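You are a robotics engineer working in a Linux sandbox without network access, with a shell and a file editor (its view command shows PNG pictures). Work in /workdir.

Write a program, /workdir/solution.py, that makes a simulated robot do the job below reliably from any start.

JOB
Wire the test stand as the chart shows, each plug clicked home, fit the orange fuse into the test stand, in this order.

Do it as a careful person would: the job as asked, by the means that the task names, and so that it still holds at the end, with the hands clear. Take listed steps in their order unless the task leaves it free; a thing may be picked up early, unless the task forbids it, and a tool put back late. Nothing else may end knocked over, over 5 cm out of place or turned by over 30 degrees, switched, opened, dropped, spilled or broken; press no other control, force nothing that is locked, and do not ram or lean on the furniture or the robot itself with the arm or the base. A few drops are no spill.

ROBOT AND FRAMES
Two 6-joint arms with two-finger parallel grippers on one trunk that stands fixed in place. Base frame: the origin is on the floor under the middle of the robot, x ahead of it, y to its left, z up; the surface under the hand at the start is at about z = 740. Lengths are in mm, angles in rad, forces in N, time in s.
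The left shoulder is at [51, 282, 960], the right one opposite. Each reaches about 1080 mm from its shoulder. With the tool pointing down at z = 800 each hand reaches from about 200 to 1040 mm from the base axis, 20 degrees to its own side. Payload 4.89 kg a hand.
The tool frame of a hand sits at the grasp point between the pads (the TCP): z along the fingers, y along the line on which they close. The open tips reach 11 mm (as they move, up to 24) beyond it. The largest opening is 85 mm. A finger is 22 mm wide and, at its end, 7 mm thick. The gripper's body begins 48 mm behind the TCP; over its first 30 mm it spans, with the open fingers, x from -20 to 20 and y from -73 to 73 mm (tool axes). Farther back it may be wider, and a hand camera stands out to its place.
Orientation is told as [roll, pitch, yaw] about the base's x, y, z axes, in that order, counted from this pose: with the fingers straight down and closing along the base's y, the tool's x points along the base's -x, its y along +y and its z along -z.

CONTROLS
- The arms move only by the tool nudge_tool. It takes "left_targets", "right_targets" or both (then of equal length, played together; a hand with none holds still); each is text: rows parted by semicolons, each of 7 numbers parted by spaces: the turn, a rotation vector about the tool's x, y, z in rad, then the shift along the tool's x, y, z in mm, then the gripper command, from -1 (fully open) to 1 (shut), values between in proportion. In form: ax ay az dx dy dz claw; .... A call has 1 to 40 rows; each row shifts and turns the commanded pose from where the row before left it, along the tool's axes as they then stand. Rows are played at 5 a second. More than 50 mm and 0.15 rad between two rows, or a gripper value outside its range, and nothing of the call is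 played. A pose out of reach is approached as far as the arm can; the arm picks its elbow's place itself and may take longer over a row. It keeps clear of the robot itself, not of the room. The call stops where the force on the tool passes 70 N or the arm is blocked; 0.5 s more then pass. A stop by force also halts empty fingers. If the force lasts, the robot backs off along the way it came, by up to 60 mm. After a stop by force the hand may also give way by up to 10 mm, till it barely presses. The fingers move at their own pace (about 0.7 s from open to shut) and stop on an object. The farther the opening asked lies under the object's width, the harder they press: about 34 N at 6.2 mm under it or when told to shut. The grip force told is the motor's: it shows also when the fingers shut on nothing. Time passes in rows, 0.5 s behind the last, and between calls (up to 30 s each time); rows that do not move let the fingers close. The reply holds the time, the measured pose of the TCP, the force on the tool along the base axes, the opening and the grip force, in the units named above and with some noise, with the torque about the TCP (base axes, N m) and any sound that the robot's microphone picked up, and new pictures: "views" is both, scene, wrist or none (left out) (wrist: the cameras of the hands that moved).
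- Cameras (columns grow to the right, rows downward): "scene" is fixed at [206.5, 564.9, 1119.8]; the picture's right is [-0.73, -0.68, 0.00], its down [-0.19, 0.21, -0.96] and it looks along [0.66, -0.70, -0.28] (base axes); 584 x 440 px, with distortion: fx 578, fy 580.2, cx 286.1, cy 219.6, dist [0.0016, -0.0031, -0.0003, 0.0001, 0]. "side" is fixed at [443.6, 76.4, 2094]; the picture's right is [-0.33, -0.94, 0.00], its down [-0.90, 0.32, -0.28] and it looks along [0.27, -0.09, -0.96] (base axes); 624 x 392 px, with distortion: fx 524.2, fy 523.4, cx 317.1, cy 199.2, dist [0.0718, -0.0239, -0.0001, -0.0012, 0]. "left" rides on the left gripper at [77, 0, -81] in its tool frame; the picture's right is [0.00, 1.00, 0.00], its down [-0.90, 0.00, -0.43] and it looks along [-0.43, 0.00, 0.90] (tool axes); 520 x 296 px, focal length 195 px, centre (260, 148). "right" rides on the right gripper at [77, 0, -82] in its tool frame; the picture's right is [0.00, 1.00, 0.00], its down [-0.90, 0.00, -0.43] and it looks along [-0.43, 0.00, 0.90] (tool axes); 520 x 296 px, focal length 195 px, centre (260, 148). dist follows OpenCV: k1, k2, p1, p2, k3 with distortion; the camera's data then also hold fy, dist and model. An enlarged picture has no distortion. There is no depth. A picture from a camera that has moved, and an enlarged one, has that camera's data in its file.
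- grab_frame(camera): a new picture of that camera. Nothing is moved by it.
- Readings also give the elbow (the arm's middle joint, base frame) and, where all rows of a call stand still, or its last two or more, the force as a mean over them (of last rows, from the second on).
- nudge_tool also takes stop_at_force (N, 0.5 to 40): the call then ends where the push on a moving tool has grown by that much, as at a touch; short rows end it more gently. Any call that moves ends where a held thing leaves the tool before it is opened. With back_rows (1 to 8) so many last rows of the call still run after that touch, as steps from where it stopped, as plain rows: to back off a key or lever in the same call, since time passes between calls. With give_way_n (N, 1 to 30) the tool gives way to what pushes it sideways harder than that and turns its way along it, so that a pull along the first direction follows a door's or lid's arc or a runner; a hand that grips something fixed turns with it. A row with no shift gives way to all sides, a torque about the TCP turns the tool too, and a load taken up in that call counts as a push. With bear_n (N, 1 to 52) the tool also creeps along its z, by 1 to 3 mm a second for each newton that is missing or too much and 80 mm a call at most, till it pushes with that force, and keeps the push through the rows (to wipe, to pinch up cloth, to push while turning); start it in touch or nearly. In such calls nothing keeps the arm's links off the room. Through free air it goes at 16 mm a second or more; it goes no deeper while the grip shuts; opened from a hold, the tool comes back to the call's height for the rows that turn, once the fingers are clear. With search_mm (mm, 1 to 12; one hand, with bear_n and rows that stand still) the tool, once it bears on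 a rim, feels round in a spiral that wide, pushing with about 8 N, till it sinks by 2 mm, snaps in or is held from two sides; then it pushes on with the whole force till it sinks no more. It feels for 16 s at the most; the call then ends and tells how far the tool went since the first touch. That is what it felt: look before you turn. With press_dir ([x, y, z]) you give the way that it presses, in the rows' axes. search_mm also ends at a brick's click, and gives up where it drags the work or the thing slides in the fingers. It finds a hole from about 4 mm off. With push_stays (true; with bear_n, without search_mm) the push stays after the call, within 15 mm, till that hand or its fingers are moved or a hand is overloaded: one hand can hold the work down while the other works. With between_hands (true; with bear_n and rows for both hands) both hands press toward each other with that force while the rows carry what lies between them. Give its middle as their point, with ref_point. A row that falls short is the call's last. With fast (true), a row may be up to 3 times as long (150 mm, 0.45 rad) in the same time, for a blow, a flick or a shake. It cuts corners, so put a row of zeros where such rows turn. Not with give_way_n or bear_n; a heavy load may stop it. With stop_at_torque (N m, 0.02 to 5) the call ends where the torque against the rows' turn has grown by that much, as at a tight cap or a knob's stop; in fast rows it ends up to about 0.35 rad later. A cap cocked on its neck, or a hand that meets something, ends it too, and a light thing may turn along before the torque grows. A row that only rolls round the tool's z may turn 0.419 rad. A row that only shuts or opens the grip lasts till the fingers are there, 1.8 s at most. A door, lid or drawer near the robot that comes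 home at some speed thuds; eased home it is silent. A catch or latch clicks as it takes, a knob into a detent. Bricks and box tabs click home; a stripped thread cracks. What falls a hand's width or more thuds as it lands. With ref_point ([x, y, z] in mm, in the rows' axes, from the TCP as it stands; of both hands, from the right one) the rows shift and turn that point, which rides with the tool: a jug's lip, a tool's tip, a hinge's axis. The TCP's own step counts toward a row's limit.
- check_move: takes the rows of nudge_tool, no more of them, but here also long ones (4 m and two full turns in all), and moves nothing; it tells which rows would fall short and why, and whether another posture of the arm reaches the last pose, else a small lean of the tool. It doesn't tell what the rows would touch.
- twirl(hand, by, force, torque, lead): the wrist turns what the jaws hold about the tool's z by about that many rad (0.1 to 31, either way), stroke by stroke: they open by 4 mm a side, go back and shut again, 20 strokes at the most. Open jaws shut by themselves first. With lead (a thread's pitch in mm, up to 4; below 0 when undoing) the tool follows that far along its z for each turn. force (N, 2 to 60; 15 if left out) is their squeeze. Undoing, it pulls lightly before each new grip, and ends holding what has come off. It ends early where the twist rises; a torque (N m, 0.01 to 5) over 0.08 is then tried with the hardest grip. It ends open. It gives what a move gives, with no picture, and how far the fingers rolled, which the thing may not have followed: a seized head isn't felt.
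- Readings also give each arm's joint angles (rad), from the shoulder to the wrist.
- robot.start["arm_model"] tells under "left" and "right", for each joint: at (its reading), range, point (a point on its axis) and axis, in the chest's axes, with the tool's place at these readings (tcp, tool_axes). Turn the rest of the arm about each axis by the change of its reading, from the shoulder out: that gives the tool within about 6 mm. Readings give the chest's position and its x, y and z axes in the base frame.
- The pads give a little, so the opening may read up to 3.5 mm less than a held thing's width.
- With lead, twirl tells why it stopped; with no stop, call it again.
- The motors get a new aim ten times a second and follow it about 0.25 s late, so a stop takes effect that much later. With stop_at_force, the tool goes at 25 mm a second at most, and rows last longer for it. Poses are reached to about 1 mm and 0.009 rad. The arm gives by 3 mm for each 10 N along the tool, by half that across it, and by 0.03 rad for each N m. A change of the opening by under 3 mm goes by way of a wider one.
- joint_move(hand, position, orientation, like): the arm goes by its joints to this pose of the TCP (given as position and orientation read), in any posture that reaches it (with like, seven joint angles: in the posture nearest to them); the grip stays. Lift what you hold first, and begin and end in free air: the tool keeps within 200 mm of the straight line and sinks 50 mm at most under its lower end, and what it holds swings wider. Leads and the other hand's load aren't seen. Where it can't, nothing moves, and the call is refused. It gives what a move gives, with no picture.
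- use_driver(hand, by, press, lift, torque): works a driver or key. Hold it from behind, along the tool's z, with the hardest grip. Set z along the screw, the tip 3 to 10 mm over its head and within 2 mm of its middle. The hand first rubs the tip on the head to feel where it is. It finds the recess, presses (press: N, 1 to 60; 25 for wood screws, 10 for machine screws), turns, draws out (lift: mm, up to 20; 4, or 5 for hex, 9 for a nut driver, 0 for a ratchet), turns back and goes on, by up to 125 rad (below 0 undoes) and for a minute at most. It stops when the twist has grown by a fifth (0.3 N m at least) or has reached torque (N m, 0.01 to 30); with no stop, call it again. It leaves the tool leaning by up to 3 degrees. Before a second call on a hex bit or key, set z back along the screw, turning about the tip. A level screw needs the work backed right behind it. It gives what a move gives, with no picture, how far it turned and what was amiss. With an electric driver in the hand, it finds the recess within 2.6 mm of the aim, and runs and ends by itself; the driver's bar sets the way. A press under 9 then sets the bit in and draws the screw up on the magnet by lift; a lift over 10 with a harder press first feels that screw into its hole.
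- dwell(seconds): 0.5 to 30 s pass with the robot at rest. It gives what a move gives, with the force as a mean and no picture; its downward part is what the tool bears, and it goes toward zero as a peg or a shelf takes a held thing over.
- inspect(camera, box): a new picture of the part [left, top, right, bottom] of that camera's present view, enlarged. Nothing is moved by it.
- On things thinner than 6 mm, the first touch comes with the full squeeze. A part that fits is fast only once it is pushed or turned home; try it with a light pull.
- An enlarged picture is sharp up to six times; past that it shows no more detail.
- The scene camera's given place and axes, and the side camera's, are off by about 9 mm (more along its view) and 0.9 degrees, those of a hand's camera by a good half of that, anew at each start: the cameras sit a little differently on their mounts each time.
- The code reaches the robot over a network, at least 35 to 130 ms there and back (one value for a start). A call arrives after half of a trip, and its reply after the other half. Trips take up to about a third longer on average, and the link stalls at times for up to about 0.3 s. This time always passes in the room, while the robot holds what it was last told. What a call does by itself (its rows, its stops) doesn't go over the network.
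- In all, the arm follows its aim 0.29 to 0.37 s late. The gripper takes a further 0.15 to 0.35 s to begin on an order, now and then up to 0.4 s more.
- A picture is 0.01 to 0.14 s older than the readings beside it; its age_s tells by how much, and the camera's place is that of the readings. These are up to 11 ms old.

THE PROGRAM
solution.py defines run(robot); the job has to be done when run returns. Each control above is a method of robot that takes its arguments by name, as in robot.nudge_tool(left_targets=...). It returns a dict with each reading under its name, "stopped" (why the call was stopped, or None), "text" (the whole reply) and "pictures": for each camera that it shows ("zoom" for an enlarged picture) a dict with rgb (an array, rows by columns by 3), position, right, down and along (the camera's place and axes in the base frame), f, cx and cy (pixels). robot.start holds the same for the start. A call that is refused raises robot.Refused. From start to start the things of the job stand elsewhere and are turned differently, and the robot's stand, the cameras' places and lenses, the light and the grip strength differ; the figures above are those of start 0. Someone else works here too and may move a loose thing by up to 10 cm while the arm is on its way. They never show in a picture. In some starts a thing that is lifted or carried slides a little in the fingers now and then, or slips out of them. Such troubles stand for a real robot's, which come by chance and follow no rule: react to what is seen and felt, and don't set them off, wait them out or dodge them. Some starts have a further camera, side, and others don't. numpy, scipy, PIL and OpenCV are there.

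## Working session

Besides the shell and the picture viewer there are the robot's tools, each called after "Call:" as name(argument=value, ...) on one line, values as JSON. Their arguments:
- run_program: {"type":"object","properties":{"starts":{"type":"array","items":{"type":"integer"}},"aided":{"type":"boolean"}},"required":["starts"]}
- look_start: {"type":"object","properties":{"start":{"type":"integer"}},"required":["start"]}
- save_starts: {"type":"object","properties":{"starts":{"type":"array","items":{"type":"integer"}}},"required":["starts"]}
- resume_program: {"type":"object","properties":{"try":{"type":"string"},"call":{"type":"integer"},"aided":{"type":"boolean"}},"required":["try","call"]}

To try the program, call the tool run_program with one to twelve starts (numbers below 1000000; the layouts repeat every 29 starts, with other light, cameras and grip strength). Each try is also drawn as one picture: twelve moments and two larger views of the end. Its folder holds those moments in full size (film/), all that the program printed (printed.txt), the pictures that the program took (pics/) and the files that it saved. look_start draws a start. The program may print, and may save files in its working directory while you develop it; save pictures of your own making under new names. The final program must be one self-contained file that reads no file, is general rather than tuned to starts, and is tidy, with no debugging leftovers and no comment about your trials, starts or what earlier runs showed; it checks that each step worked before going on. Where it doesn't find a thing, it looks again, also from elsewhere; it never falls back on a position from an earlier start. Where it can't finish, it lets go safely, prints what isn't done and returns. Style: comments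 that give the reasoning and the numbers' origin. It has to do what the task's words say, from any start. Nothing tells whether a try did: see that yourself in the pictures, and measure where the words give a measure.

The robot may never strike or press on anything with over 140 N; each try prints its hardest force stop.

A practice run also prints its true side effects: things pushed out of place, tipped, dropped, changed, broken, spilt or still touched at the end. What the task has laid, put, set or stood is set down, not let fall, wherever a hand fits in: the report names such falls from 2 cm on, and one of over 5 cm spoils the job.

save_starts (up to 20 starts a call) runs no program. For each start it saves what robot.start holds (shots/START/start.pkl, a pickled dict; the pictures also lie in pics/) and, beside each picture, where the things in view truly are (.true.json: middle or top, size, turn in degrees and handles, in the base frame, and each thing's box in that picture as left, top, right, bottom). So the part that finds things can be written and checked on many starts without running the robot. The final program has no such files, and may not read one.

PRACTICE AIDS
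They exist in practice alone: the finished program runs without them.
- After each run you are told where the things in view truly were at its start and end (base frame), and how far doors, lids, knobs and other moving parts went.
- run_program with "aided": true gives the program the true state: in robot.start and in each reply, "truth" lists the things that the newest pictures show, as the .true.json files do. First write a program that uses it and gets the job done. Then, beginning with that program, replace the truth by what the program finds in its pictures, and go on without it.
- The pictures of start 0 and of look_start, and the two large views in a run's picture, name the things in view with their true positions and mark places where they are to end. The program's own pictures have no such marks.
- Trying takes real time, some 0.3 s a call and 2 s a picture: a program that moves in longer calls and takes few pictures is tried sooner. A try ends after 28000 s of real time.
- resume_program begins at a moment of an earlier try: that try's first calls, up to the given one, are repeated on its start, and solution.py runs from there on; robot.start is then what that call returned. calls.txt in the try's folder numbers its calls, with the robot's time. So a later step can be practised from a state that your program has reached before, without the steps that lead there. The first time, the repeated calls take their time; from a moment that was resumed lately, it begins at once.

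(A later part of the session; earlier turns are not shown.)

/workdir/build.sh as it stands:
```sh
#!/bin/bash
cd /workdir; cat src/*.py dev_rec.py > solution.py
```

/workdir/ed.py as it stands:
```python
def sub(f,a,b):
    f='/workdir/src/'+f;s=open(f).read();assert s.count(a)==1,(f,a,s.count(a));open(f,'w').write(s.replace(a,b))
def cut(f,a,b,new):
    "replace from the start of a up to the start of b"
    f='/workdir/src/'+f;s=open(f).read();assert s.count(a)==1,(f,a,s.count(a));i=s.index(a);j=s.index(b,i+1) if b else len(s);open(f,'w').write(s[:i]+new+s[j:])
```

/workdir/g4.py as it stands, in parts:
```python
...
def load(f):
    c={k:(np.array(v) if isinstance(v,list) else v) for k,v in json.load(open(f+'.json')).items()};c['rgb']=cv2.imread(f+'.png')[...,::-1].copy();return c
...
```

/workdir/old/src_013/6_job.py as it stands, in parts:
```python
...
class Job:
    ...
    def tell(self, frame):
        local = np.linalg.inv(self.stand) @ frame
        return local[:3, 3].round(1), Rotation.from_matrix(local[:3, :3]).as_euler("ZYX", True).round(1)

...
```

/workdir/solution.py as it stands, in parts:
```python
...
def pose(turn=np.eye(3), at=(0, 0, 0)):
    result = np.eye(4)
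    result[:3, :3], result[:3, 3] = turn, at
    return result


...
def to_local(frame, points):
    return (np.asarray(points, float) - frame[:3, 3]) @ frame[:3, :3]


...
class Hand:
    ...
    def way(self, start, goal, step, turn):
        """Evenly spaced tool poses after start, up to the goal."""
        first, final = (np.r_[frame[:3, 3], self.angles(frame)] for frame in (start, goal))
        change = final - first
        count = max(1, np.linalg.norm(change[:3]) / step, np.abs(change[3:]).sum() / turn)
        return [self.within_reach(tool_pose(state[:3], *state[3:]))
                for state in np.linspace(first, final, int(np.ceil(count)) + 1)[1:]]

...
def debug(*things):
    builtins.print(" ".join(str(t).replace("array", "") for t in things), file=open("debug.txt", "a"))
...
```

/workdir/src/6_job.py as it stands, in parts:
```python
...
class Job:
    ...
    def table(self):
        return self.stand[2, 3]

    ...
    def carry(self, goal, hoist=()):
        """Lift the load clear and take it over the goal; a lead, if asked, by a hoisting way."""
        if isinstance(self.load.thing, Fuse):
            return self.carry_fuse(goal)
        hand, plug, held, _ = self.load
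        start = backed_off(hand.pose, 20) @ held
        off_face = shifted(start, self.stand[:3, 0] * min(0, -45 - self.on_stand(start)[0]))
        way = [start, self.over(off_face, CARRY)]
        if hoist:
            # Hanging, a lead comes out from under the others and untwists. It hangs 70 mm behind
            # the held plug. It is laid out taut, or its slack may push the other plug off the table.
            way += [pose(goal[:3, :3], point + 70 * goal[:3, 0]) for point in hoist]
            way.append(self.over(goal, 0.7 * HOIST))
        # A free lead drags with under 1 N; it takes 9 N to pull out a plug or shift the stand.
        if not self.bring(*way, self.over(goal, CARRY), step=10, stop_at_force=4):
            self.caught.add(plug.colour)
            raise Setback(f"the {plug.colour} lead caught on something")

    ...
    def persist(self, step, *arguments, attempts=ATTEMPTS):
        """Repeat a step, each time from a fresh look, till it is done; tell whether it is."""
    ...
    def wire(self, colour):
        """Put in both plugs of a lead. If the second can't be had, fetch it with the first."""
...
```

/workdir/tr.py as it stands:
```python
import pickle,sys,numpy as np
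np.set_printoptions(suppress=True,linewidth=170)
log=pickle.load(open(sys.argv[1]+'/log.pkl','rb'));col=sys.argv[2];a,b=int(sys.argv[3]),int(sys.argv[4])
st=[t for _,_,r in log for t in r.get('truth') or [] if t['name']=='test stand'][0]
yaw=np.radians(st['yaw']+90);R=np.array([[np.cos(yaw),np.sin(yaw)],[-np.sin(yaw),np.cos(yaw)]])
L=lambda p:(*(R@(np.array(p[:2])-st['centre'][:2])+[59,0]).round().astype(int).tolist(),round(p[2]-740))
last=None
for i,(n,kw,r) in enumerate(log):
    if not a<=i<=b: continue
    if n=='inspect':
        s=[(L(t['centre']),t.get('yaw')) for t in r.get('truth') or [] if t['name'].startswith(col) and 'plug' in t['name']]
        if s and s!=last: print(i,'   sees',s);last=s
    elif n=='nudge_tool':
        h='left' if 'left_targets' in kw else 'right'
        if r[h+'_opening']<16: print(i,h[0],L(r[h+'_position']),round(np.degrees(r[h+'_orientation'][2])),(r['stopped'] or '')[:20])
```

```bash
cd /workdir && cat ed.py dev_rec.py | head -80; for s in 9 38 67 96 125 154 183; do ls -d runs/03[45]_start$s 2>/dev/null; done; python3 tr.py runs/034_start96 blue 0 400 | head -60
```

```text
def sub(f,a,b):
    f='/workdir/src/'+f;s=open(f).read();assert s.count(a)==1,(f,a,s.count(a));open(f,'w').write(s.replace(a,b))
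def cut(f,a,b,new):
    "replace from the start of a up to the start of b"
    f='/workdir/src/'+f;s=open(f).read();assert s.count(a)==1,(f,a,s.count(a));i=s.index(a);j=s.index(b,i+1) if b else len(s);open(f,'w').write(s[:i]+new+s[j:])

import pickle, time
np.set_printoptions(precision=2,suppress=True,linewidth=160)
import builtins
def print(*a,**k):
    if not str(a[0]).startswith("Setback"): builtins.print(*a,**k)
def debug(*things):
    builtins.print(" ".join(str(t).replace("array", "") for t in things), file=open("debug.txt", "a"))
def _tell(self, frame):
    local = np.linalg.inv(self.stand) @ frame
    return local[:3, 3].round(1), Rotation.from_matrix(local[:3, :3]).as_euler("ZYX", True).round(1)
def _error(self, thing, frame):
    truth = [t["centre"] for t in self.robot.truth or [] if t["name"].startswith(thing.colour) and "lead" not in t["name"]]
    centre = to_world(frame, ((thing.nose + (-25 if isinstance(thing, Plug) else -11)) / 2, 0, 0))
    return min((centre - t for t in truth), key=np.linalg.norm).round(1) if truth else None
Job.tell=_tell;Job.error=_error
class Recorder:
    def __init__(s,robot):
        s.r=robot;s.Refused=robot.Refused;s.start=robot.start;s.log=[('start',{},s.strip(robot.start))];s.truth=robot.start.get('truth')
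    def strip(s,r):
        r=dict(r);r['pictures']={c:{k:v for k,v in p.items() if k!='rgb'} for c,p in r.get('pictures',{}).items()};return r
    def __getattr__(s,n):
        def f(**kw):
            r=getattr(s.r,n)(**kw);s.log.append((n,kw,s.strip(r)));s.truth=r.get('truth',s.truth);return r
        return f
    def save(s): pickle.dump(s.log,open('log.pkl','wb'))
_run=run
def run(robot):
    rec=Recorder(robot);t=time.time()
    try:_run(rec)
    finally:
        rec.save();print('real',round(time.time()-t),'cpu',round(time.process_time()))
def snapshot(job):
    d={k:v for k,v in job.__dict__.items() if k not in('robot','hands','left','right','active','load','filled')}
    d['_filled']={k:p.colour for k,p in job.filled.items()};d['_active']=job.active and job.active.name
    d['_hands']={h.name:{k:v for k,v in h.__dict__.items() if k!='robot'} for h in job.hands}
    import copy;return copy.deepcopy(d)
def restore(robot,d):
    job=Job.__new__(Job);job.robot=robot;job.load=None;d=dict(d);hs=d.pop('_hands')
    for n,hd in hs.items():
        h=Hand.__new__(Hand);h.__dict__.update(hd);h.robot=robot;h.read(robot.start);setattr(job,n,h)
    job.hands=(job.left,job.right);a=d.pop('_active');job.active=a and getattr(job,a)
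    job.filled={k:Plug(c,k) for k,c in d.pop('_filled').items()};job.__dict__.update(d);return job
SNAPS=[]
def _wrap(name):
    f=getattr(Job,name)
    def g(self,*a):
        if self.load is None:
            SNAPS.append((len(self.robot.log)-1,name,a if name=='plug_in' else (),snapshot(self)));debug('STEP',len(self.robot.log)-1,name,*(a if name=='plug_in' else ()))
            pickle.dump(SNAPS,open('snaps.pkl','wb'))
        return f(self,*a)
    setattr(Job,name,g)
for _n in('plug_in','fit_fuse','clear_fuse'): _wrap(_n)
runs/034_start9
runs/035_start9
runs/034_start38
runs/035_start38
runs/034_start67
runs/035_start67
runs/034_start96
runs/035_start96
runs/034_start125
runs/035_start125
runs/034_start154
runs/035_start154
runs/035_start183
4    sees [((-115, 357, 6), 32.0), ((-81, 378, 7), -132.0)]
78 r (-130, 44, 27) 115 
79 r (-42, 161, 93) -2 
80 r (-44, 160, 64) -2 
82 r (-33, 160, 63) -2 
83 r (-35, 160, 63) -2 
84 r (-35, 160, 62) -2 
85 r (-35, 160, 62) -2 
86 r (-20, 161, 62) -2 
87 r (-20, 161, 62) -2 
91    sees [((-115, 357, 7), -150.0), ((-82, 379, 7), 33.0)]
104 r (-55, 108, 28) 7 
105 r (-49, 5, 96) -2 
106 r (-49, 6, 64) -2 
108 r (-41, 6, 62) -2 
109 r (-41, 6, 64) -2 
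110 r (-41, 6, 63) -2 
111 r (-39, 6, 64) -2 
112 r (-26, 6, 64) -2 
113 r (-26, 6, 64) -2 
135 l (-116, 355, 26) 122 
136 l (-116, 353, 76) 122 stopped in row 7 (le
137 l (-112, 354, 93) 121 stopped in row 3 (le
138 l (-113, 357, 46) 121 
139 l (-115, 356, 26) 122 stopped in row 12 (l
143    sees [((-119, 364, 6), -129.0), ((-82, 379, 7), 32.0)]
156 l (-123, 365, 25) 141 
157 l (-125, 365, 56) 122 stopped in row 8 (le
162 l (-186, 368, 217) -2 
167 l (-96, 222, 45) -2 
168 l (-97, 222, 25) -2 stopped in row 12 (l
172    sees [((-99, 209, 10), 126.0), ((-37, 429, 7), 156.0)]
187 l (-37, 428, 26) 59 
188 l (-79, 369, 391) -2 
189 l (-140, 96, 108) -2 
190 l (-143, 82, 95) -2 
191 l (-97, 82, 43) -2 
192 l (-97, 83, 26) -2 stopped in row 11 (l
196    sees [((-256, 143, -199), -39.0), ((-97, 79, 7), -103.0)]
198    sees [((-256, 142, -199), -39.0), ((-97, 79, 7), -103.0)]
209 l (-104, 78, 26) -13 
210 l (-50, 62, 94) -2 
211 l (-50, 62, 63) -2 
212    sees [((-264, 119, -140), -21.0), ((-43, 62, 43), -91.0)]
213 l (-40, 63, 61) -2 
214 l (-41, 62, 63) -2 
215 l (-40, 62, 62) -2 
216 l (-40, 63, 62) -1 
217 l (-22, 63, 62) -1 stopped in row 15 (l
218 l (-22, 63, 62) -1 
222    sees [((-274, 119, -118), 16.0), ((-15, 63, 42), -92.0)]
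```

```bash
cd /workdir && python3 - <<'E'
from ed import *
cut('6_job.py',"            # Hanging, a lead comes out from under the others and untwists.","        # A free lead drags",
"""            # Hanging, a lead comes out from under the others and untwists. It hangs 70 mm behind
            # the held plug.
            way += [pose(goal[:3, :3], point + 70 * goal[:3, 0]) for point in hoist]
""")
E
cat > trace.txt <<'E'

class Cap(BaseException): pass
_carry=Job.carry
def _c(self,goal,hoist=()):
    if not hoist: return _carry(self,goal,hoist)
    global MAX_ROWS
    MAX_ROWS=8
    rec=self.robot; job=self; colour=self.load.thing.colour; hand=self.load.hand
    debug('HOIST',colour,[to_local(self.stand,p).round() for p in hoist],self.tell(goal))
    class P:
        def __getattr__(s,n): return getattr(rec,n)
        def nudge_tool(s,**k):
            r=rec.nudge_tool(views='both',**k)
            t=list(r.get('truth') or [])
            try: t+=rec.grab_frame(camera='side').get('truth') or []
            except rec.Refused: pass
            ps={tuple(to_local(job.stand,x['centre']).round().astype(int).tolist()) for x in t if x['name'].startswith(colour) and 'plug' in x['name']}
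            debug('  T',to_local(job.stand,r[hand.name+'_position']).round(),sorted(ps,key=lambda p:-p[2]))
            return r
    hand.robot=P()
    try: return _carry(self,goal,hoist)
    finally:
        hand.robot=rec; MAX_ROWS=40
Job.carry=_c
def _do(self):
    self.persist(self.get_bearings)
    self.persist(self.clear_fuse)
    self.wire('red')
    self.persist(self.plug_in,'blue')
    self.board_place=None
Job.do=_do
E
./build.sh; cat trace.txt >> solution.py; python3 -m py_compile solution.py
```

```text
(no output)
```

Call:
run_program(starts=[9,38,96,125,12,41], aided=true)

```text
start 9: the program ran to its end; ended at 484 s after 242 calls; force stops 0; side effects: none; picture: runs/036_start9/film.png
truly, at the start (base frame, mm): red patch lead middle [779.0, -125.0, 743.0]; red patch plug middle [717.0, -36.0, 746.0], turned 25.0 degrees; red patch plug middle [754.0, -20.0, 746.0], turned -156.0 degrees; blue patch lead middle [819.0, 186.0, 744.0]; blue patch plug middle [746.0, 270.0, 746.0], turned 32.0 degrees; blue patch plug middle [780.0, 290.0, 747.0], turned -132.0 degrees; yellow patch lead middle [757.0, -417.0, 743.0]; yellow patch plug middle [748.0, -308.0, 746.0], turned 151.0 degrees; yellow patch plug middle [788.0, -313.0, 746.0], turned 166.0 degrees; test stand middle [907.0, -93.0, 790.0], turned -92.0 degrees; orange fuse middle [709.0, 289.0, 745.0], turned 80.0 degrees; fuse board middle [877.0, 224.0, 750.0], turned -86.0 degrees
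truly, at the end (base frame, mm): red patch lead middle [777.0, -39.0, 765.0]; red patch plug middle [831.0, -83.0, 782.0], turned -88.0 degrees; red patch plug middle [836.0, 71.0, 782.0], turned -67.0 degrees; blue patch lead middle [692.0, -37.0, 761.0]; blue patch plug middle [686.0, 122.0, 747.0], turned -48.0 degrees; blue patch plug middle [832.0, -125.0, 782.0], turned -95.0 degrees; yellow patch lead middle [757.0, -417.0, 743.0]; yellow patch plug middle [748.0, -308.0, 746.0], turned 151.0 degrees; yellow patch plug middle [788.0, -313.0, 746.0], turned 166.0 degrees; test stand middle [905.0, -91.0, 790.0], turned -92.0 degrees; orange fuse middle [733.0, 409.0, 745.0], turned 88.0 degrees
Not done: no plug is in the socket SERVO.
Not done: no plug is in the socket MOTOR.
Not done: no plug is in the socket IN.
Not done: the orange fuse is not fitted.
real 858 cpu 14

start 38: the program ran to its end; ended at 581 s after 288 calls; force stops 0; side effects: ts board was pushed out of place; picture: runs/036_start38/film.png
truly, at the start (base frame, mm): red patch lead middle [779.0, -125.0, 743.0]; red patch plug middle [717.0, -36.0, 746.0], turned 25.0 degrees; red patch plug middle [754.0, -20.0, 746.0], turned -156.0 degrees; blue patch lead middle [819.0, 186.0, 744.0]; blue patch plug middle [746.0, 270.0, 746.0], turned 32.0 degrees; blue patch plug middle [780.0, 290.0, 747.0], turned -132.0 degrees; yellow patch lead middle [757.0, -417.0, 743.0]; yellow patch plug middle [748.0, -308.0, 746.0], turned 151.0 degrees; yellow patch plug middle [788.0, -313.0, 746.0], turned 166.0 degrees; test stand middle [907.0, -93.0, 790.0], turned -92.0 degrees; orange fuse middle [709.0, 289.0, 745.0], turned 80.0 degrees
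truly, at the end (base frame, mm): red patch lead middle [733.0, 0.0, 762.0]; red patch plug middle [836.0, 72.0, 782.0], turned 85.0 degrees; red patch plug middle [831.0, -82.0, 782.0], turned 86.0 degrees; blue patch lead middle [685.0, -37.0, 761.0]; blue patch plug middle [663.0, 115.0, 747.0], turned -44.0 degrees; blue patch plug middle [832.0, -124.0, 782.0], turned -95.0 degrees; yellow patch lead middle [757.0, -417.0, 743.0]; yellow patch plug middle [748.0, -308.0, 746.0], turned 151.0 degrees; yellow patch plug middle [788.0, -313.0, 746.0], turned 166.0 degrees; test stand middle [905.0, -90.0, 790.0], turned -92.0 degrees; orange fuse middle [732.0, 407.0, 745.0], turned 88.0 degrees
Not done: no plug is in the socket SERVO.
Not done: no plug is in the socket MOTOR.
Not done: no plug is in the socket IN.
Not done: the orange fuse is not fitted.
real 1033 cpu 15

start 96: the program ran to its end; ended at 599 s after 298 calls; force stops 0; side effects: none; picture: runs/036_start96/film.png
truly, at the start (base frame, mm): red patch lead middle [779.0, -125.0, 743.0]; red patch plug middle [717.0, -36.0, 746.0], turned 25.0 degrees; red patch plug middle [754.0, -20.0, 746.0], turned -156.0 degrees; blue patch lead middle [819.0, 186.0, 744.0]; blue patch plug middle [746.0, 270.0, 746.0], turned 32.0 degrees; blue patch plug middle [780.0, 290.0, 747.0], turned -132.0 degrees; yellow patch lead middle [757.0, -417.0, 743.0]; yellow patch plug middle [748.0, -308.0, 746.0], turned 151.0 degrees; yellow patch plug middle [788.0, -313.0, 746.0], turned 166.0 degrees; test stand middle [907.0, -93.0, 790.0], turned -92.0 degrees; orange fuse middle [709.0, 289.0, 745.0], turned 80.0 degrees; fuse board middle [877.0, 224.0, 750.0], turned -86.0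 degrees
truly, at the end (base frame, mm): red patch lead middle [735.0, -1.0, 762.0]; red patch plug middle [838.0, 71.0, 782.0], turned 81.0 degrees; red patch plug middle [832.0, -83.0, 782.0], turned 86.0 degrees; blue patch lead middle [696.0, -23.0, 768.0]; blue patch plug middle [677.0, 133.0, 747.0], turned -41.0 degrees; blue patch plug middle [833.0, -125.0, 781.0], turned -90.0 degrees; yellow patch lead middle [757.0, -417.0, 743.0]; yellow patch plug middle [748.0, -308.0, 746.0], turned 151.0 degrees; yellow patch plug middle [788.0, -313.0, 746.0], turned 166.0 degrees; test stand middle [906.0, -91.0, 790.0], turned -92.0 degrees; orange fuse middle [731.0, 408.0, 745.0], turned 87.0 degrees
Not done: no plug is in the socket SERVO.
Not done: no plug is in the socket MOTOR.
Not done: no plug is in the socket IN.
Not done: the orange fuse is not fitted.
real 1077 cpu 16

start 125: the program ran to its end; ended at 552 s after 265 calls; force stops 0; side effects: none; picture: runs/036_start125/film.png
truly, at the start (base frame, mm): red patch lead middle [779.0, -125.0, 743.0]; red patch plug middle [717.0, -36.0, 746.0], turned 25.0 degrees; red patch plug middle [754.0, -20.0, 746.0], turned -156.0 degrees; blue patch lead middle [819.0, 186.0, 744.0]; blue patch plug middle [746.0, 270.0, 746.0], turned 32.0 degrees; blue patch plug middle [780.0, 290.0, 747.0], turned -132.0 degrees; yellow patch lead middle [757.0, -417.0, 743.0]; yellow patch plug middle [748.0, -308.0, 746.0], turned 151.0 degrees; yellow patch plug middle [788.0, -313.0, 746.0], turned 166.0 degrees; test stand middle [907.0, -93.0, 790.0], turned -92.0 degrees; orange fuse middle [709.0, 289.0, 745.0], turned 80.0 degrees; fuse board middle [877.0, 224.0, 750.0],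 turned -86.0 degrees
truly, at the end (base frame, mm): red patch lead middle [782.0, -37.0, 764.0]; red patch plug middle [833.0, -80.0, 782.0], turned -93.0 degrees; red patch plug middle [839.0, 73.0, 782.0], turned -85.0 degrees; blue patch lead middle [745.0, -33.0, 766.0]; blue patch plug middle [833.0, -122.0, 782.0], turned 87.0 degrees; blue patch plug middle [782.0, -54.0, 747.0], turned -20.0 degrees; yellow patch lead middle [757.0, -417.0, 743.0]; yellow patch plug middle [748.0, -308.0, 746.0], turned 151.0 degrees; yellow patch plug middle [788.0, -313.0, 746.0], turned 166.0 degrees; test stand middle [906.0, -89.0, 790.0], turned -92.0 degrees; orange fuse middle [735.0, 410.0, 745.0], turned -137.0 degrees
Not done: no plug is in the socket SERVO.
Not done: no plug is in the socket MOTOR.
Not done: no plug is in the socket IN.
Not done: the orange fuse is not fitted.
real 931 cpu 16

start 12: the program ran to its end; ended at 480 s after 239 calls; force stops 0; side effects: none; picture: runs/036_start12/film.png
truly, at the start (base frame, mm): red patch lead middle [808.0, -123.0, 743.0]; red patch plug middle [721.0, -27.0, 746.0], turned -151.0 degrees; red patch plug middle [868.0, -15.0, 746.0], turned -10.0 degrees; blue patch lead middle [813.0, 72.0, 744.0]; blue patch plug middle [777.0, 178.0, 746.0], turned -173.0 degrees; blue patch plug middle [817.0, 184.0, 746.0], turned -173.0 degrees; yellow patch lead middle [790.0, -370.0, 743.0]; yellow patch plug middle [808.0, -263.0, 746.0], turned 138.0 degrees; yellow patch plug middle [845.0, -277.0, 746.0], turned 152.0 degrees; test stand middle [948.0, -105.0, 790.0], turned -87.0 degrees
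truly, at the end (base frame, mm): red patch lead middle [770.0, -31.0, 762.0]; red patch plug middle [866.0, 52.0, 781.0], turned -85.0 degrees; red patch plug middle [873.0, -102.0, 782.0], turned 100.0 degrees; blue patch lead middle [743.0, -56.0, 757.0]; blue patch plug middle [878.0, -144.0, 782.0], turned 93.0 degrees; blue patch plug middle [728.0, 116.0, 747.0], turned 177.0 degrees; yellow patch lead middle [790.0, -370.0, 743.0]; yellow patch plug middle [808.0, -263.0, 746.0], turned 138.0 degrees; yellow patch plug middle [845.0, -277.0, 746.0], turned 152.0 degrees; test stand middle [948.0, -105.0, 790.0], turned -87.0 degrees; orange fuse middle [735.0, 381.0, 745.0], turned -86.0 degrees
Not done: no plug is in the socket SERVO.
Not done: no plug is in the socket MOTOR.
Not done: no plug is in the socket IN.
Not done: the orange fuse is not fitted.
real 864 cpu 13

start 41: the program ran to its end; ended at 461 s after 236 calls; force stops 0; side effects: none; picture: runs/036_start41/film.png
truly, at the start (base frame, mm): red patch lead middle [808.0, -123.0, 743.0]; red patch plug middle [721.0, -27.0, 746.0], turned -151.0 degrees; red patch plug middle [868.0, -15.0, 746.0], turned -10.0 degrees; blue patch lead middle [813.0, 72.0, 744.0]; blue patch plug middle [777.0, 178.0, 746.0], turned -173.0 degrees; blue patch plug middle [817.0, 184.0, 746.0], turned -173.0 degrees; yellow patch lead middle [790.0, -370.0, 743.0]; yellow patch plug middle [808.0, -263.0, 746.0], turned 138.0 degrees; yellow patch plug middle [845.0, -277.0, 746.0], turned 152.0 degrees; test stand middle [948.0, -105.0, 790.0], turned -87.0 degrees
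truly, at the end (base frame, mm): red patch lead middle [770.0, -31.0, 762.0]; red patch plug middle [866.0, 52.0, 783.0], turned -94.0 degrees; red patch plug middle [874.0, -102.0, 782.0], turned 94.0 degrees; blue patch lead middle [741.0, -63.0, 757.0]; blue patch plug middle [878.0, -144.0, 782.0], turned 92.0 degrees; blue patch plug middle [723.0, 107.0, 747.0], turned 179.0 degrees; yellow patch lead middle [790.0, -370.0, 743.0]; yellow patch plug middle [808.0, -263.0, 746.0], turned 138.0 degrees; yellow patch plug middle [845.0, -277.0, 746.0], turned 152.0 degrees; test stand middle [948.0, -105.0, 790.0], turned -87.0 degrees; orange fuse middle [730.0, 380.0, 745.0], turned -87.0 degrees
Not done: no plug is in the socket SERVO.
Not done: no plug is in the socket MOTOR.
Not done: no plug is in the socket IN.
Not done: the orange fuse is not fitted.
real 843 cpu 13
```

```bash
cd /workdir; for s in 9 38 96 125 12 41; do echo == $s; grep -E '^(HOIST|  T|SETBACK|wall)' runs/036_start$s/debug.txt; done
```

```text
== 9
wall -610.0
HOIST blue [([-160.,  319.,  380.])] (([-155.2,   68. ,    6.5]), ([-0.,  0.,  0.]))
  T [-114.  358.   75.] [(-114, 359, 56), (-80, 381, 7)]
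SETBACK the blue lead caught on something
HOIST blue [([-147.,  379.,  380.])] (([-155.2,   68. ,    6.5]), ([-0.,  0.,  0.]))
  T [-44. 425.  94.] [(-43, 426, 76), (-100, 210, 7)]
  T [-52. 415. 169.] [(-51, 416, 151), (-98, 206, 7)]
  T [-61. 403. 246.] [(-59, 404, 228), (-99, 200, 7)]
  T [-68. 390. 321.] [(-67, 389, 304), (-126, 310, 9)]
  T [-76. 379. 398.] [(-75, 379, 380), (-147, 376, 37)]
  T [-89. 323. 343.] [(-89, 322, 325), (-151, 364, 15)]
  T [-103.  267.  289.] [(-103, 267, 271), (-150, 366, 10)]
  T [-117.  213.  234.] [(-117, 212, 217), (-166, 348, 7)]
  T [-130.  158.  181.] [(-130, 158, 163), (-164, 342, 7)]
  T [-143.  102.  126.] [(-143, 101, 108), (-163, 339, 7)]
  T [-151.   68.   92.] [(-150, 68, 75), (-163, 338, 7)]
== 38
wall -608.0
HOIST blue [([-159.,  304.,  380.])] (([-140.7,   83.5,    6.5]), ([-0.,  0.,  0.]))
  T [-114.  355.   76.] [(-116, 357, 58), (-116, 357, 57), (-81, 380, 7)]
SETBACK the blue lead caught on something
HOIST blue [([-162.,  379.,  380.])] (([-140.7,   83.5,    6.5]), ([-0.,  0.,  0.]))
  T [-40. 425.  86.] [(-37, 428, 68), (-95, 215, 10)]
  T [-56. 415. 160.] [(-53, 417, 143), (-94, 214, 7)]
  T [-68. 403. 236.] [(-64, 405, 219), (-97, 210, 7)]
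  T [-79. 391. 312.] [(-75, 392, 294), (-128, 307, 9)]
  T [-90. 378. 388.] [(-85, 379, 371), (-164, 367, 31), (-163, 367, 31)]
  T [-100.  329.  347.] [(-97, 330, 330), (-163, 352, 17)]
  T [-110.  274.  290.] [(-106, 274, 273), (-159, 355, 10)]
  T [-119.  219.  234.] [(-115, 219, 216), (-158, 350, 10), (-156, 353, 10)]
  T [-129.  164.  176.] [(-125, 164, 159), (-184, 330, 7)]
  T [-137.  110.  119.] [(-133, 110, 101), (-184, 329, 7)]
  T [-141.   83.   91.] [(-137, 83, 74), (-137, 83, 73), (-184, 329, 7)]
HOIST blue [([-132.,  395.,  380.])] (([-211.9,  -24.1,    6.5]), ([-0.,  0.,  0.]))
  T [-90.  87. 100.] [(-90, 86, 82), (-186, 329, 7)]
  T [-84. 144. 156.] [(-84, 143, 138), (-186, 332, 7)]
  T [-80. 202. 211.] [(-78, 201, 193), (-185, 334, 7)]
  T [-75. 259. 268.] [(-73, 258, 250), (-73, 259, 250), (-186, 338, 7)]
  T [-70. 316. 323.] [(-69, 316, 304), (-264, 346, 13)]
  T [-63. 374. 377.] [(-62, 374, 359), (-128, 394, 28), (-129, 392, 28)]
  T [-77. 356. 370.] [(-75, 356, 352), (-141, 367, 22)]
  T [-99. 294. 326.] [(-97, 295, 308), (-147, 356, 12)]
  T [-121.  230.  281.] [(-120, 231, 263), (-152, 347, 10)]
  T [-143.  168.  236.] [(-141, 169, 218), (-142, 169, 217), (-148, 334, 7)]
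  T [-165.  105.  190.] [(-164, 106, 172), (-164, 105, 172), (-158, 297, 7)]
  T [-187.   43.  146.] [(-185, 42, 128), (-185, 43, 128), (-174, 257, 7)]
  T [-210.  -18.  101.] [(-208, -19, 83), (-194, 207, 7)]
  T [-213.  -27.   95.] [(-212, -27, 77), (-194, 207, 7)]
== 96
wall -608.0
HOIST blue [([-159.,  304.,  380.])] (([-140.8,   83.6,    6.5]), ([-0.,  0.,  0.]))
  T [-117.  355.   74.] [(-118, 356, 55), (-82, 380, 7)]
SETBACK the blue lead caught on something
HOIST blue [([-146.,  364.,  380.])] (([-140.8,   83.6,    6.5]), ([-0.,  0.,  0.]))
  T [-43. 429.  94.] [(-42, 430, 76), (-95, 210, 10)]
  T [-52. 412. 170.] [(-50, 413, 152), (-92, 212, 10)]
  T [-61. 395. 245.] [(-59, 396, 227), (-49, 239, 7)]
  T [-68. 380. 321.] [(-66, 379, 303), (-85, 278, 10), (-86, 279, 10)]
  T [-76. 365. 397.] [(-74, 364, 379), (-150, 355, 46), (-150, 357, 45)]
  T [-89. 310. 339.] [(-87, 311, 321), (-154, 337, 17)]
  T [-101.  256.  281.] [(-99, 256, 263), (-152, 341, 10)]
  T [-112.  204.  222.] [(-109, 204, 204), (-153, 340, 10)]
  T [-125.  150.  164.] [(-123, 150, 146), (-152, 323, 7)]
  T [-136.   95.  104.] [(-134, 96, 86), (-155, 316, 10)]
  T [-140.   82.   90.] [(-139, 81, 72), (-155, 316, 10)]
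HOIST blue [([-132.,  380.,  380.])] (([-197.1,  -23.5,    6.5]), ([-0.,  0.,  0.]))
  T [-90.  88. 100.] [(-89, 87, 81), (-150, 324, 7)]
  T [-85. 145. 156.] [(-84, 144, 137), (-151, 325, 7)]
  T [-79. 199. 214.] [(-78, 198, 195), (-79, 199, 195), (-151, 327, 7)]
  T [-73. 255. 269.] [(-72, 254, 250), (-152, 330, 7)]
  T [-69. 313. 327.] [(-68, 313, 308), (-142, 330, 16)]
  T [-61. 366. 384.] [(-60, 366, 365), (-60, 366, 364), (-127, 385, 41), (-126, 387, 40)]
  T [-77. 335. 363.] [(-76, 335, 344), (-139, 354, 22)]
  T [-98. 275. 317.] [(-97, 275, 298), (-150, 342, 14)]
  T [-119.  214.  270.] [(-118, 214, 251), (-151, 326, 7), (-151, 327, 7)]
  T [-140.  153.  223.] [(-139, 153, 204), (-150, 324, 7)]
  T [-160.   92.  178.] [(-159, 91, 159), (-149, 320, 7)]
  T [-181.   30.  133.] [(-179, 30, 114), (-164, 273, 7)]
  T [-200.  -24.   90.] [(-200, -24, 71), (-179, 231, 7)]
== 125
wall -608.0
SETBACK the orange fuse slipped out of the fingers
HOIST blue [([-159.,  304.,  380.])] (([-155.2,   68. ,    6.5]), ([-0.,  0.,  0.]))
  T [-115.  355.   76.] [(-116, 357, 56), (-83, 380, 7)]
SETBACK the blue lead caught on something
HOIST blue [([-161.,  364.,  380.])] (([-155.2,   68. ,    6.5]), ([-0.,  0.,  0.]))
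  T [-45. 430.  92.] [(-44, 432, 73), (-96, 208, 10)]
  T [-54. 413. 169.] [(-53, 415, 150), (-93, 207, 7)]
  T [-66. 397. 245.] [(-64, 399, 225), (-94, 206, 7)]
  T [-79. 383. 321.] [(-76, 383, 302), (-127, 293, 10)]
  T [-92. 364. 396.] [(-90, 365, 377), (-166, 362, 41), (-167, 359, 41)]
  T [-103.  310.  340.] [(-101, 310, 321), (-168, 341, 15)]
  T [-116.  254.  284.] [(-113, 254, 265), (-164, 344, 10)]
  T [-125.  199.  229.] [(-123, 199, 210), (-194, 318, 7)]
  T [-140.  145.  171.] [(-137, 145, 151), (-194, 318, 7)]
  T [-152.   91.  114.] [(-149, 91, 95), (-194, 317, 7)]
  T [-156.   69.   92.] [(-154, 69, 73), (-196, 312, 10)]
== 12
wall -578.0
HOIST red [([-145., -113.,  380.])] (([-199.7,  167.9,    6.5]), ([0., 0., 0.]))
  T [-163.   86.  101.] [(-161, 83, 82), (-15, 94, 7)]
  T [-144.   42.  165.] [(-143, 39, 145), (-14, 92, 6)]
  T [-125.   -1.  230.] [(-127, -3, 210), (-31, 61, 7)]
  T [-106.  -45.  293.] [(-108, -47, 273), (-64, 2, 12)]
  T [-88. -89. 356.] [(-91, -90, 337), (-172, -139, 23)]
  T [-85. -95. 376.] [(-88, -95, 356), (-144, -104, 23)]
  T [-107.  -43.  322.] [(-110, -43, 302), (-151, -93, 17)]
  T [-127.    8.  265.] [(-131, 8, 246), (-155, -84, 12)]
  T [-151.   61.  211.] [(-154, 61, 192), (-156, -80, 7)]
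  T [-171.  109.  157.] [(-174, 110, 138), (-154, -78, 7)]
  T [-194.  162.  100.] [(-197, 162, 80), (-151, -73, 7)]
  T [-197.  168.   93.] [(-201, 168, 74), (-150, -73, 7)]
HOIST blue [([-144.,  351.,  380.])] (([-139.8,   67.4,    6.5]), ([-0.,  0.,  0.]))
  T [-96. 291. 104.] [(-95, 292, 87), (-95, 292, 86), (-56, 298, 7)]
  T [-92. 304. 180.] [(-92, 305, 162), (-48, 322, 7)]
  T [-85. 320. 258.] [(-85, 320, 240), (-85, 320, 239), (-50, 326, 10)]
  T [-80. 337. 333.] [(-79, 337, 315), (-67, 320, 20)]
  T [-77. 342. 393.] [(-76, 342, 374), (-148, 322, 33), (-152, 331, 33)]
  T [-89. 291. 335.] [(-88, 292, 317), (-157, 315, 22)]
  T [-101.  237.  279.] [(-101, 237, 261), (-101, 237, 260), (-158, 302, 11)]
  T [-113.  185.  220.] [(-113, 184, 202), (-159, 300, 10)]
  T [-124.  133.  164.] [(-124, 133, 146), (-160, 297, 7)]
  T [-137.   80.  110.] [(-136, 79, 91), (-160, 296, 7)]
  T [-140.   67.   94.] [(-139, 67, 76), (-159, 295, 7)]
== 41
wall -578.0
HOIST red [([-145., -113.,  380.])] (([-185.4,  152.4,    6.5]), ([-0.,  0.,  0.]))
  T [-161.   82.  102.] [(-160, 81, 84), (-12, 94, 7)]
  T [-142.   39.  167.] [(-142, 39, 148), (-12, 92, 6)]
  T [-125.   -3.  229.] [(-125, -4, 212), (-125, -4, 211), (-29, 63, 9)]
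  T [-106.  -47.  294.] [(-107, -47, 276), (-107, -48, 276), (-59, 11, 12)]
  T [-88. -88. 357.] [(-89, -89, 339), (-173, -138, 23)]
  T [-86. -96. 376.] [(-87, -96, 358), (-87, -96, 357), (-156, -115, 23)]
  T [-105.  -45.  318.] [(-106, -44, 300), (-106, -44, 299), (-162, -103, 17)]
  T [-126.    4.  260.] [(-127, 5, 242), (-165, -96, 12), (-165, -97, 12)]
  T [-146.   57.  200.] [(-147, 57, 182), (-167, -90, 7)]
  T [-166.  108.  143.] [(-167, 108, 125), (-165, -88, 7)]
  T [-185.  150.   91.] [(-186, 151, 73), (-160, -83, 7)]
HOIST blue [([-144.,  351.,  380.])] (([-139.8,   67.4,    6.5]), ([-0.,  0.,  0.]))
  T [-100.  288.   94.] [(-100, 289, 77), (-56, 296, 7)]
  T [-93. 305. 171.] [(-93, 306, 153), (-94, 306, 153), (-49, 314, 7)]
  T [-89. 321. 247.] [(-88, 322, 229), (-51, 318, 10)]
  T [-83. 336. 322.] [(-82, 336, 304), (-84, 298, 20)]
  T [-75. 352. 398.] [(-75, 352, 380), (-151, 339, 39), (-151, 346, 38)]
  T [-88. 297. 341.] [(-87, 296, 324), (-163, 329, 23), (-163, 330, 23)]
  T [-99. 245. 285.] [(-99, 245, 267), (-164, 316, 12)]
  T [-112.  192.  229.] [(-111, 192, 211), (-164, 313, 10)]
  T [-122.  139.  171.] [(-121, 139, 154), (-166, 310, 7)]
  T [-134.   86.  115.] [(-134, 86, 97), (-165, 310, 7)]
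  T [-138.   67.   93.] [(-137, 67, 76), (-163, 309, 7)]
```

```bash
cd /workdir && python3 - <<'E'
from ed import *
sub('6_job.py',"""            # the held plug.
            way += [pose(goal[:3, :3], point + 70 * goal[:3, 0]) for point in hoist]
""","""            # the held plug, and is given 3 s to swing out, or its end may land off the table.
            way += [pose(goal[:3, :3], point + 70 * goal[:3, 0]) for point in hoist]
            way += way[-1:] * 15
""")
E
cat > edge2.txt <<'E'

class Cap(BaseException): pass
_persist=Job.persist
def _p(self,step,*a,**k):
    t=[r['time_s'] for _,_,r in self.robot.log if 'time_s' in r][-1]
    if t>1000 and not getattr(self,'capped',0): self.capped=1; raise Cap
    return _persist(self,step,*a,**k)
Job.persist=_p
def _do(self):
    try:
        self.persist(self.get_bearings)
        self.persist(self.clear_fuse)
        self.wire('red')
        self.wire('blue')
    except Cap: pass
    self.capped=1
Job.do=_do
E
./build.sh; cat edge2.txt >> solution.py; python3 -m py_compile solution.py
```

```text
(no output)
```

Call:
run_program(starts=[9,38,67,96,125,154,183,12], aided=true)

```text
start 9: the program ran to its end; ended at 588 s after 272 calls; force stops 0; side effects: none; picture: runs/037_start9/film.png
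truly, at the start (base frame, mm): red patch lead middle [779.0, -125.0, 743.0]; red patch plug middle [717.0, -36.0, 746.0], turned 25.0 degrees; red patch plug middle [754.0, -20.0, 746.0], turned -156.0 degrees; blue patch lead middle [819.0, 186.0, 744.0]; blue patch plug middle [746.0, 270.0, 746.0], turned 32.0 degrees; blue patch plug middle [780.0, 290.0, 747.0], turned -132.0 degrees; yellow patch lead middle [757.0, -417.0, 743.0]; yellow patch plug middle [748.0, -308.0, 746.0], turned 151.0 degrees; yellow patch plug middle [788.0, -313.0, 746.0], turned 166.0 degrees; test stand middle [907.0, -93.0, 790.0], turned -92.0 degrees; orange fuse middle [709.0, 289.0, 745.0], turned 80.0 degrees; fuse board middle [877.0, 224.0, 750.0], turned -86.0 degrees
truly, at the end (base frame, mm): red patch lead middle [787.0, -41.0, 764.0]; red patch plug middle [832.0, -82.0, 782.0], turned -92.0 degrees; red patch plug middle [837.0, 71.0, 782.0], turned -100.0 degrees; blue patch lead middle [759.0, -39.0, 772.0]; blue patch plug middle [836.0, -27.0, 782.0], turned 88.0 degrees; blue patch plug middle [832.0, -124.0, 782.0], turned 88.0 degrees; yellow patch lead middle [757.0, -417.0, 743.0]; yellow patch plug middle [748.0, -308.0, 746.0], turned 151.0 degrees; yellow patch plug middle [788.0, -313.0, 746.0], turned 166.0 degrees; test stand middle [906.0, -91.0, 790.0], turned -92.0 degrees; orange fuse middle [733.0, 409.0, 745.0], turned 88.0 degrees
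Not done: no plug is in the socket MOTOR.
Not done: no plug is in the socket IN.
Not done: the orange fuse is not fitted.
real 854 cpu 16

start 38: the program ran to its end; ended at 607 s after 273 calls; force stops 0; side effects: none; picture: runs/037_start38/film.png
truly, at the start (base frame, mm): red patch lead middle [779.0, -125.0, 743.0]; red patch plug middle [717.0, -36.0, 746.0], turned 25.0 degrees; red patch plug middle [754.0, -20.0, 746.0], turned -156.0 degrees; blue patch lead middle [819.0, 186.0, 744.0]; blue patch plug middle [746.0, 270.0, 746.0], turned 32.0 degrees; blue patch plug middle [780.0, 290.0, 747.0], turned -132.0 degrees; yellow patch lead middle [757.0, -417.0, 743.0]; yellow patch plug middle [748.0, -308.0, 746.0], turned 151.0 degrees; yellow patch plug middle [788.0, -313.0, 746.0], turned 166.0 degrees; test stand middle [907.0, -93.0, 790.0], turned -92.0 degrees; orange fuse middle [709.0, 289.0, 745.0], turned 80.0 degrees
truly, at the end (base frame, mm): red patch lead middle [733.0, 2.0, 762.0]; red patch plug middle [836.0, 74.0, 782.0], turned -88.0 degrees; red patch plug middle [831.0, -79.0, 782.0], turned 86.0 degrees; blue patch lead middle [740.0, -60.0, 773.0]; blue patch plug middle [831.0, -121.0, 782.0], turned 87.0 degrees; blue patch plug middle [835.0, -24.0, 782.0], turned -92.0 degrees; yellow patch lead middle [757.0, -417.0, 743.0]; yellow patch plug middle [748.0, -308.0, 746.0], turned 151.0 degrees; yellow patch plug middle [788.0, -313.0, 746.0], turned 166.0 degrees; test stand middle [905.0, -88.0, 790.0], turned -92.0 degrees; orange fuse middle [730.0, 407.0, 745.0], turned 88.0 degrees
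Not done: no plug is in the socket MOTOR.
Not done: no plug is in the socket IN.
Not done: the orange fuse is not fitted.
real 946 cpu 17

start 67: the program ran to its end; ended at 604 s after 269 calls; force stops 0; side effects: none; picture: runs/037_start67/film.png
truly, at the start (base frame, mm): red patch lead middle [779.0, -125.0, 743.0]; red patch plug middle [717.0, -36.0, 746.0], turned 25.0 degrees; red patch plug middle [754.0, -20.0, 746.0], turned -156.0 degrees; blue patch lead middle [819.0, 186.0, 744.0]; blue patch plug middle [746.0, 270.0, 746.0], turned 32.0 degrees; blue patch plug middle [780.0, 290.0, 747.0], turned -132.0 degrees; yellow patch lead middle [757.0, -417.0, 743.0]; yellow patch plug middle [748.0, -308.0, 746.0], turned 151.0 degrees; yellow patch plug middle [788.0, -313.0, 746.0], turned 166.0 degrees; test stand middle [907.0, -93.0, 790.0], turned -92.0 degrees; orange fuse middle [709.0, 289.0, 745.0], turned 80.0 degrees; fuse board middle [877.0, 224.0, 750.0], turned -86.0 degrees
truly, at the end (base frame, mm): red patch lead middle [779.0, -39.0, 766.0]; red patch plug middle [833.0, -84.0, 782.0], turned -93.0 degrees; red patch plug middle [839.0, 70.0, 782.0], turned 82.0 degrees; blue patch lead middle [744.0, -73.0, 775.0]; blue patch plug middle [838.0, -28.0, 782.0], turned -92.0 degrees; blue patch plug middle [833.0, -126.0, 782.0], turned -87.0 degrees; yellow patch lead middle [757.0, -417.0, 743.0]; yellow patch plug middle [748.0, -308.0, 746.0], turned 151.0 degrees; yellow patch plug middle [788.0, -313.0, 746.0], turned 166.0 degrees; test stand middle [907.0, -93.0, 790.0], turned -92.0 degrees; orange fuse middle [735.0, 409.0, 745.0], turned 88.0 degrees
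Not done: no plug is in the socket MOTOR.
Not done: no plug is in the socket IN.
Not done: the orange fuse is not fitted.
real 866 cpu 16

start 96: the program ran to its end; ended at 1017 s after 446 calls; force stops 0; side effects: none; picture: runs/037_start96/film.png
truly, at the start (base frame, mm): red patch lead middle [779.0, -125.0, 743.0]; red patch plug middle [717.0, -36.0, 746.0], turned 25.0 degrees; red patch plug middle [754.0, -20.0, 746.0], turned -156.0 degrees; blue patch lead middle [819.0, 186.0, 744.0]; blue patch plug middle [746.0, 270.0, 746.0], turned 32.0 degrees; blue patch plug middle [780.0, 290.0, 747.0], turned -132.0 degrees; yellow patch lead middle [757.0, -417.0, 743.0]; yellow patch plug middle [748.0, -308.0, 746.0], turned 151.0 degrees; yellow patch plug middle [788.0, -313.0, 746.0], turned 166.0 degrees; test stand middle [907.0, -93.0, 790.0], turned -92.0 degrees; orange fuse middle [709.0, 289.0, 745.0], turned 80.0 degrees; fuse board middle [877.0, 224.0, 750.0], turned -86.0 degrees
truly, at the end (base frame, mm): red patch lead middle [734.0, -2.0, 762.0]; red patch plug middle [837.0, 71.0, 782.0], turned -58.0 degrees; red patch plug middle [832.0, -83.0, 782.0], turned 86.0 degrees; blue patch lead middle [739.0, -58.0, 760.0]; blue patch plug middle [833.0, -125.0, 782.0], turned 90.0 degrees; blue patch plug middle [836.0, -27.0, 782.0], turned -92.0 degrees; yellow patch lead middle [757.0, -417.0, 743.0]; yellow patch plug middle [748.0, -308.0, 746.0], turned 151.0 degrees; yellow patch plug middle [788.0, -313.0, 746.0], turned 166.0 degrees; test stand middle [906.0, -92.0, 790.0], turned -92.0 degrees; orange fuse middle [733.0, 407.0, 745.0], turned 87.0 degrees
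Not done: no plug is in the socket MOTOR.
Not done: no plug is in the socket IN.
Not done: the orange fuse is not fitted.
real 1369 cpu 34

start 125: the program ran to its end; ended at 596 s after 273 calls; force stops 0; side effects: none; picture: runs/037_start125/film.png
truly, at the start (base frame, mm): red patch lead middle [779.0, -125.0, 743.0]; red patch plug middle [717.0, -36.0, 746.0], turned 25.0 degrees; red patch plug middle [754.0, -20.0, 746.0], turned -156.0 degrees; blue patch lead middle [819.0, 186.0, 744.0]; blue patch plug middle [746.0, 270.0, 746.0], turned 32.0 degrees; blue patch plug middle [780.0, 290.0, 747.0], turned -132.0 degrees; yellow patch lead middle [757.0, -417.0, 743.0]; yellow patch plug middle [748.0, -308.0, 746.0], turned 151.0 degrees; yellow patch plug middle [788.0, -313.0, 746.0], turned 166.0 degrees; test stand middle [907.0, -93.0, 790.0], turned -92.0 degrees; orange fuse middle [709.0, 289.0, 745.0], turned 80.0 degrees; fuse board middle [877.0, 224.0, 750.0], turned -86.0 degrees
truly, at the end (base frame, mm): red patch lead middle [783.0, -39.0, 764.0]; red patch plug middle [832.0, -81.0, 782.0], turned -90.0 degrees; red patch plug middle [838.0, 72.0, 782.0], turned 104.0 degrees; blue patch lead middle [800.0, -63.0, 789.0]; blue patch plug middle [836.0, -25.0, 782.0], turned 88.0 degrees; blue patch plug middle [832.0, -123.0, 782.0], turned 86.0 degrees; yellow patch lead middle [757.0, -417.0, 743.0]; yellow patch plug middle [748.0, -308.0, 746.0], turned 151.0 degrees; yellow patch plug middle [788.0, -313.0, 746.0], turned 166.0 degrees; test stand middle [906.0, -90.0, 790.0], turned -92.0 degrees; orange fuse middle [734.0, 425.0, 745.0], turned 83.0 degrees
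Not done: no plug is in the socket MOTOR.
Not done: no plug is in the socket IN.
Not done: the orange fuse is not fitted.
real 930 cpu 17

start 154: the program ran to its end; ended at 587 s after 269 calls; force stops 0; side effects: none; picture: runs/037_start154/film.png
truly, at the start (base frame, mm): red patch lead middle [779.0, -125.0, 743.0]; red patch plug middle [717.0, -36.0, 746.0], turned 25.0 degrees; red patch plug middle [754.0, -20.0, 746.0], turned -156.0 degrees; blue patch lead middle [819.0, 186.0, 744.0]; blue patch plug middle [746.0, 270.0, 746.0], turned 32.0 degrees; blue patch plug middle [780.0, 290.0, 747.0], turned -132.0 degrees; yellow patch lead middle [757.0, -417.0, 743.0]; yellow patch plug middle [748.0, -308.0, 746.0], turned 151.0 degrees; yellow patch plug middle [788.0, -313.0, 746.0], turned 166.0 degrees; test stand middle [907.0, -93.0, 790.0], turned -92.0 degrees; orange fuse middle [709.0, 289.0, 745.0], turned 80.0 degrees
truly, at the end (base frame, mm): red patch lead middle [778.0, -39.0, 765.0]; red patch plug middle [833.0, -83.0, 782.0], turned -89.0 degrees; red patch plug middle [839.0, 71.0, 782.0], turned 72.0 degrees; blue patch lead middle [738.0, -83.0, 772.0]; blue patch plug middle [837.0, -27.0, 782.0], turned -92.0 degrees; blue patch plug middle [833.0, -125.0, 782.0], turned -91.0 degrees; yellow patch lead middle [757.0, -417.0, 743.0]; yellow patch plug middle [748.0, -308.0, 746.0], turned 151.0 degrees; yellow patch plug middle [788.0, -313.0, 746.0], turned 166.0 degrees; test stand middle [907.0, -92.0, 790.0], turned -92.0 degrees; orange fuse middle [732.0, 408.0, 745.0], turned 88.0 degrees
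Not done: no plug is in the socket MOTOR.
Not done: no plug is in the socket IN.
Not done: the orange fuse is not fitted.
real 905 cpu 17

start 183: the program ran to its end; ended at 636 s after 283 calls; force stops 0; side effects: none; picture: runs/037_start183/film.png
truly, at the start (base frame, mm): red patch lead middle [779.0, -125.0, 743.0]; red patch plug middle [717.0, -36.0, 746.0], turned 25.0 degrees; red patch plug middle [754.0, -20.0, 746.0], turned -156.0 degrees; blue patch lead middle [819.0, 186.0, 744.0]; blue patch plug middle [746.0, 270.0, 746.0], turned 32.0 degrees; blue patch plug middle [780.0, 290.0, 747.0], turned -132.0 degrees; yellow patch lead middle [757.0, -417.0, 743.0]; yellow patch plug middle [748.0, -308.0, 746.0], turned 151.0 degrees; yellow patch plug middle [788.0, -313.0, 746.0], turned 166.0 degrees; test stand middle [907.0, -93.0, 790.0], turned -92.0 degrees; orange fuse middle [709.0, 289.0, 745.0], turned 80.0 degrees; fuse board middle [877.0, 224.0, 750.0], turned -86.0 degrees
truly, at the end (base frame, mm): red patch lead middle [776.0, -38.0, 765.0]; red patch plug middle [830.0, -82.0, 782.0], turned -95.0 degrees; red patch plug middle [835.0, 71.0, 782.0], turned 54.0 degrees; blue patch lead middle [736.0, -79.0, 777.0]; blue patch plug middle [835.0, -26.0, 782.0], turned -92.0 degrees; blue patch plug middle [831.0, -124.0, 782.0], turned -92.0 degrees; yellow patch lead middle [757.0, -417.0, 743.0]; yellow patch plug middle [748.0, -308.0, 746.0], turned 151.0 degrees; yellow patch plug middle [788.0, -313.0, 746.0], turned 166.0 degrees; test stand middle [905.0, -91.0, 790.0], turned -92.0 degrees; orange fuse middle [730.0, 411.0, 745.0], turned 86.0 degrees
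Not done: no plug is in the socket MOTOR.
Not done: no plug is in the socket IN.
Not done: the orange fuse is not fitted.
real 964 cpu 17

start 12: the program ran to its end; ended at 591 s after 258 calls; force stops 0; side effects: none; picture: runs/037_start12/film.png
truly, at the start (base frame, mm): red patch lead middle [808.0, -123.0, 743.0]; red patch plug middle [721.0, -27.0, 746.0], turned -151.0 degrees; red patch plug middle [868.0, -15.0, 746.0], turned -10.0 degrees; blue patch lead middle [813.0, 72.0, 744.0]; blue patch plug middle [777.0, 178.0, 746.0], turned -173.0 degrees; blue patch plug middle [817.0, 184.0, 746.0], turned -173.0 degrees; yellow patch lead middle [790.0, -370.0, 743.0]; yellow patch plug middle [808.0, -263.0, 746.0], turned 138.0 degrees; yellow patch plug middle [845.0, -277.0, 746.0], turned 152.0 degrees; test stand middle [948.0, -105.0, 790.0], turned -87.0 degrees
truly, at the end (base frame, mm): red patch lead middle [770.0, -32.0, 761.0]; red patch plug middle [865.0, 52.0, 782.0], turned -85.0 degrees; red patch plug middle [874.0, -102.0, 782.0], turned 89.0 degrees; blue patch lead middle [769.0, -99.0, 770.0]; blue patch plug middle [878.0, -144.0, 782.0], turned 99.0 degrees; blue patch plug middle [873.0, -46.0, 782.0], turned 92.0 degrees; yellow patch lead middle [790.0, -370.0, 743.0]; yellow patch plug middle [808.0, -263.0, 746.0], turned 138.0 degrees; yellow patch plug middle [845.0, -277.0, 746.0], turned 152.0 degrees; test stand middle [948.0, -105.0, 790.0], turned -87.0 degrees; orange fuse middle [736.0, 379.0, 745.0], turned 92.0 degrees
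Not done: no plug is in the socket MOTOR.
Not done: no plug is in the socket IN.
Not done: the orange fuse is not fitted.
real 831 cpu 16
```

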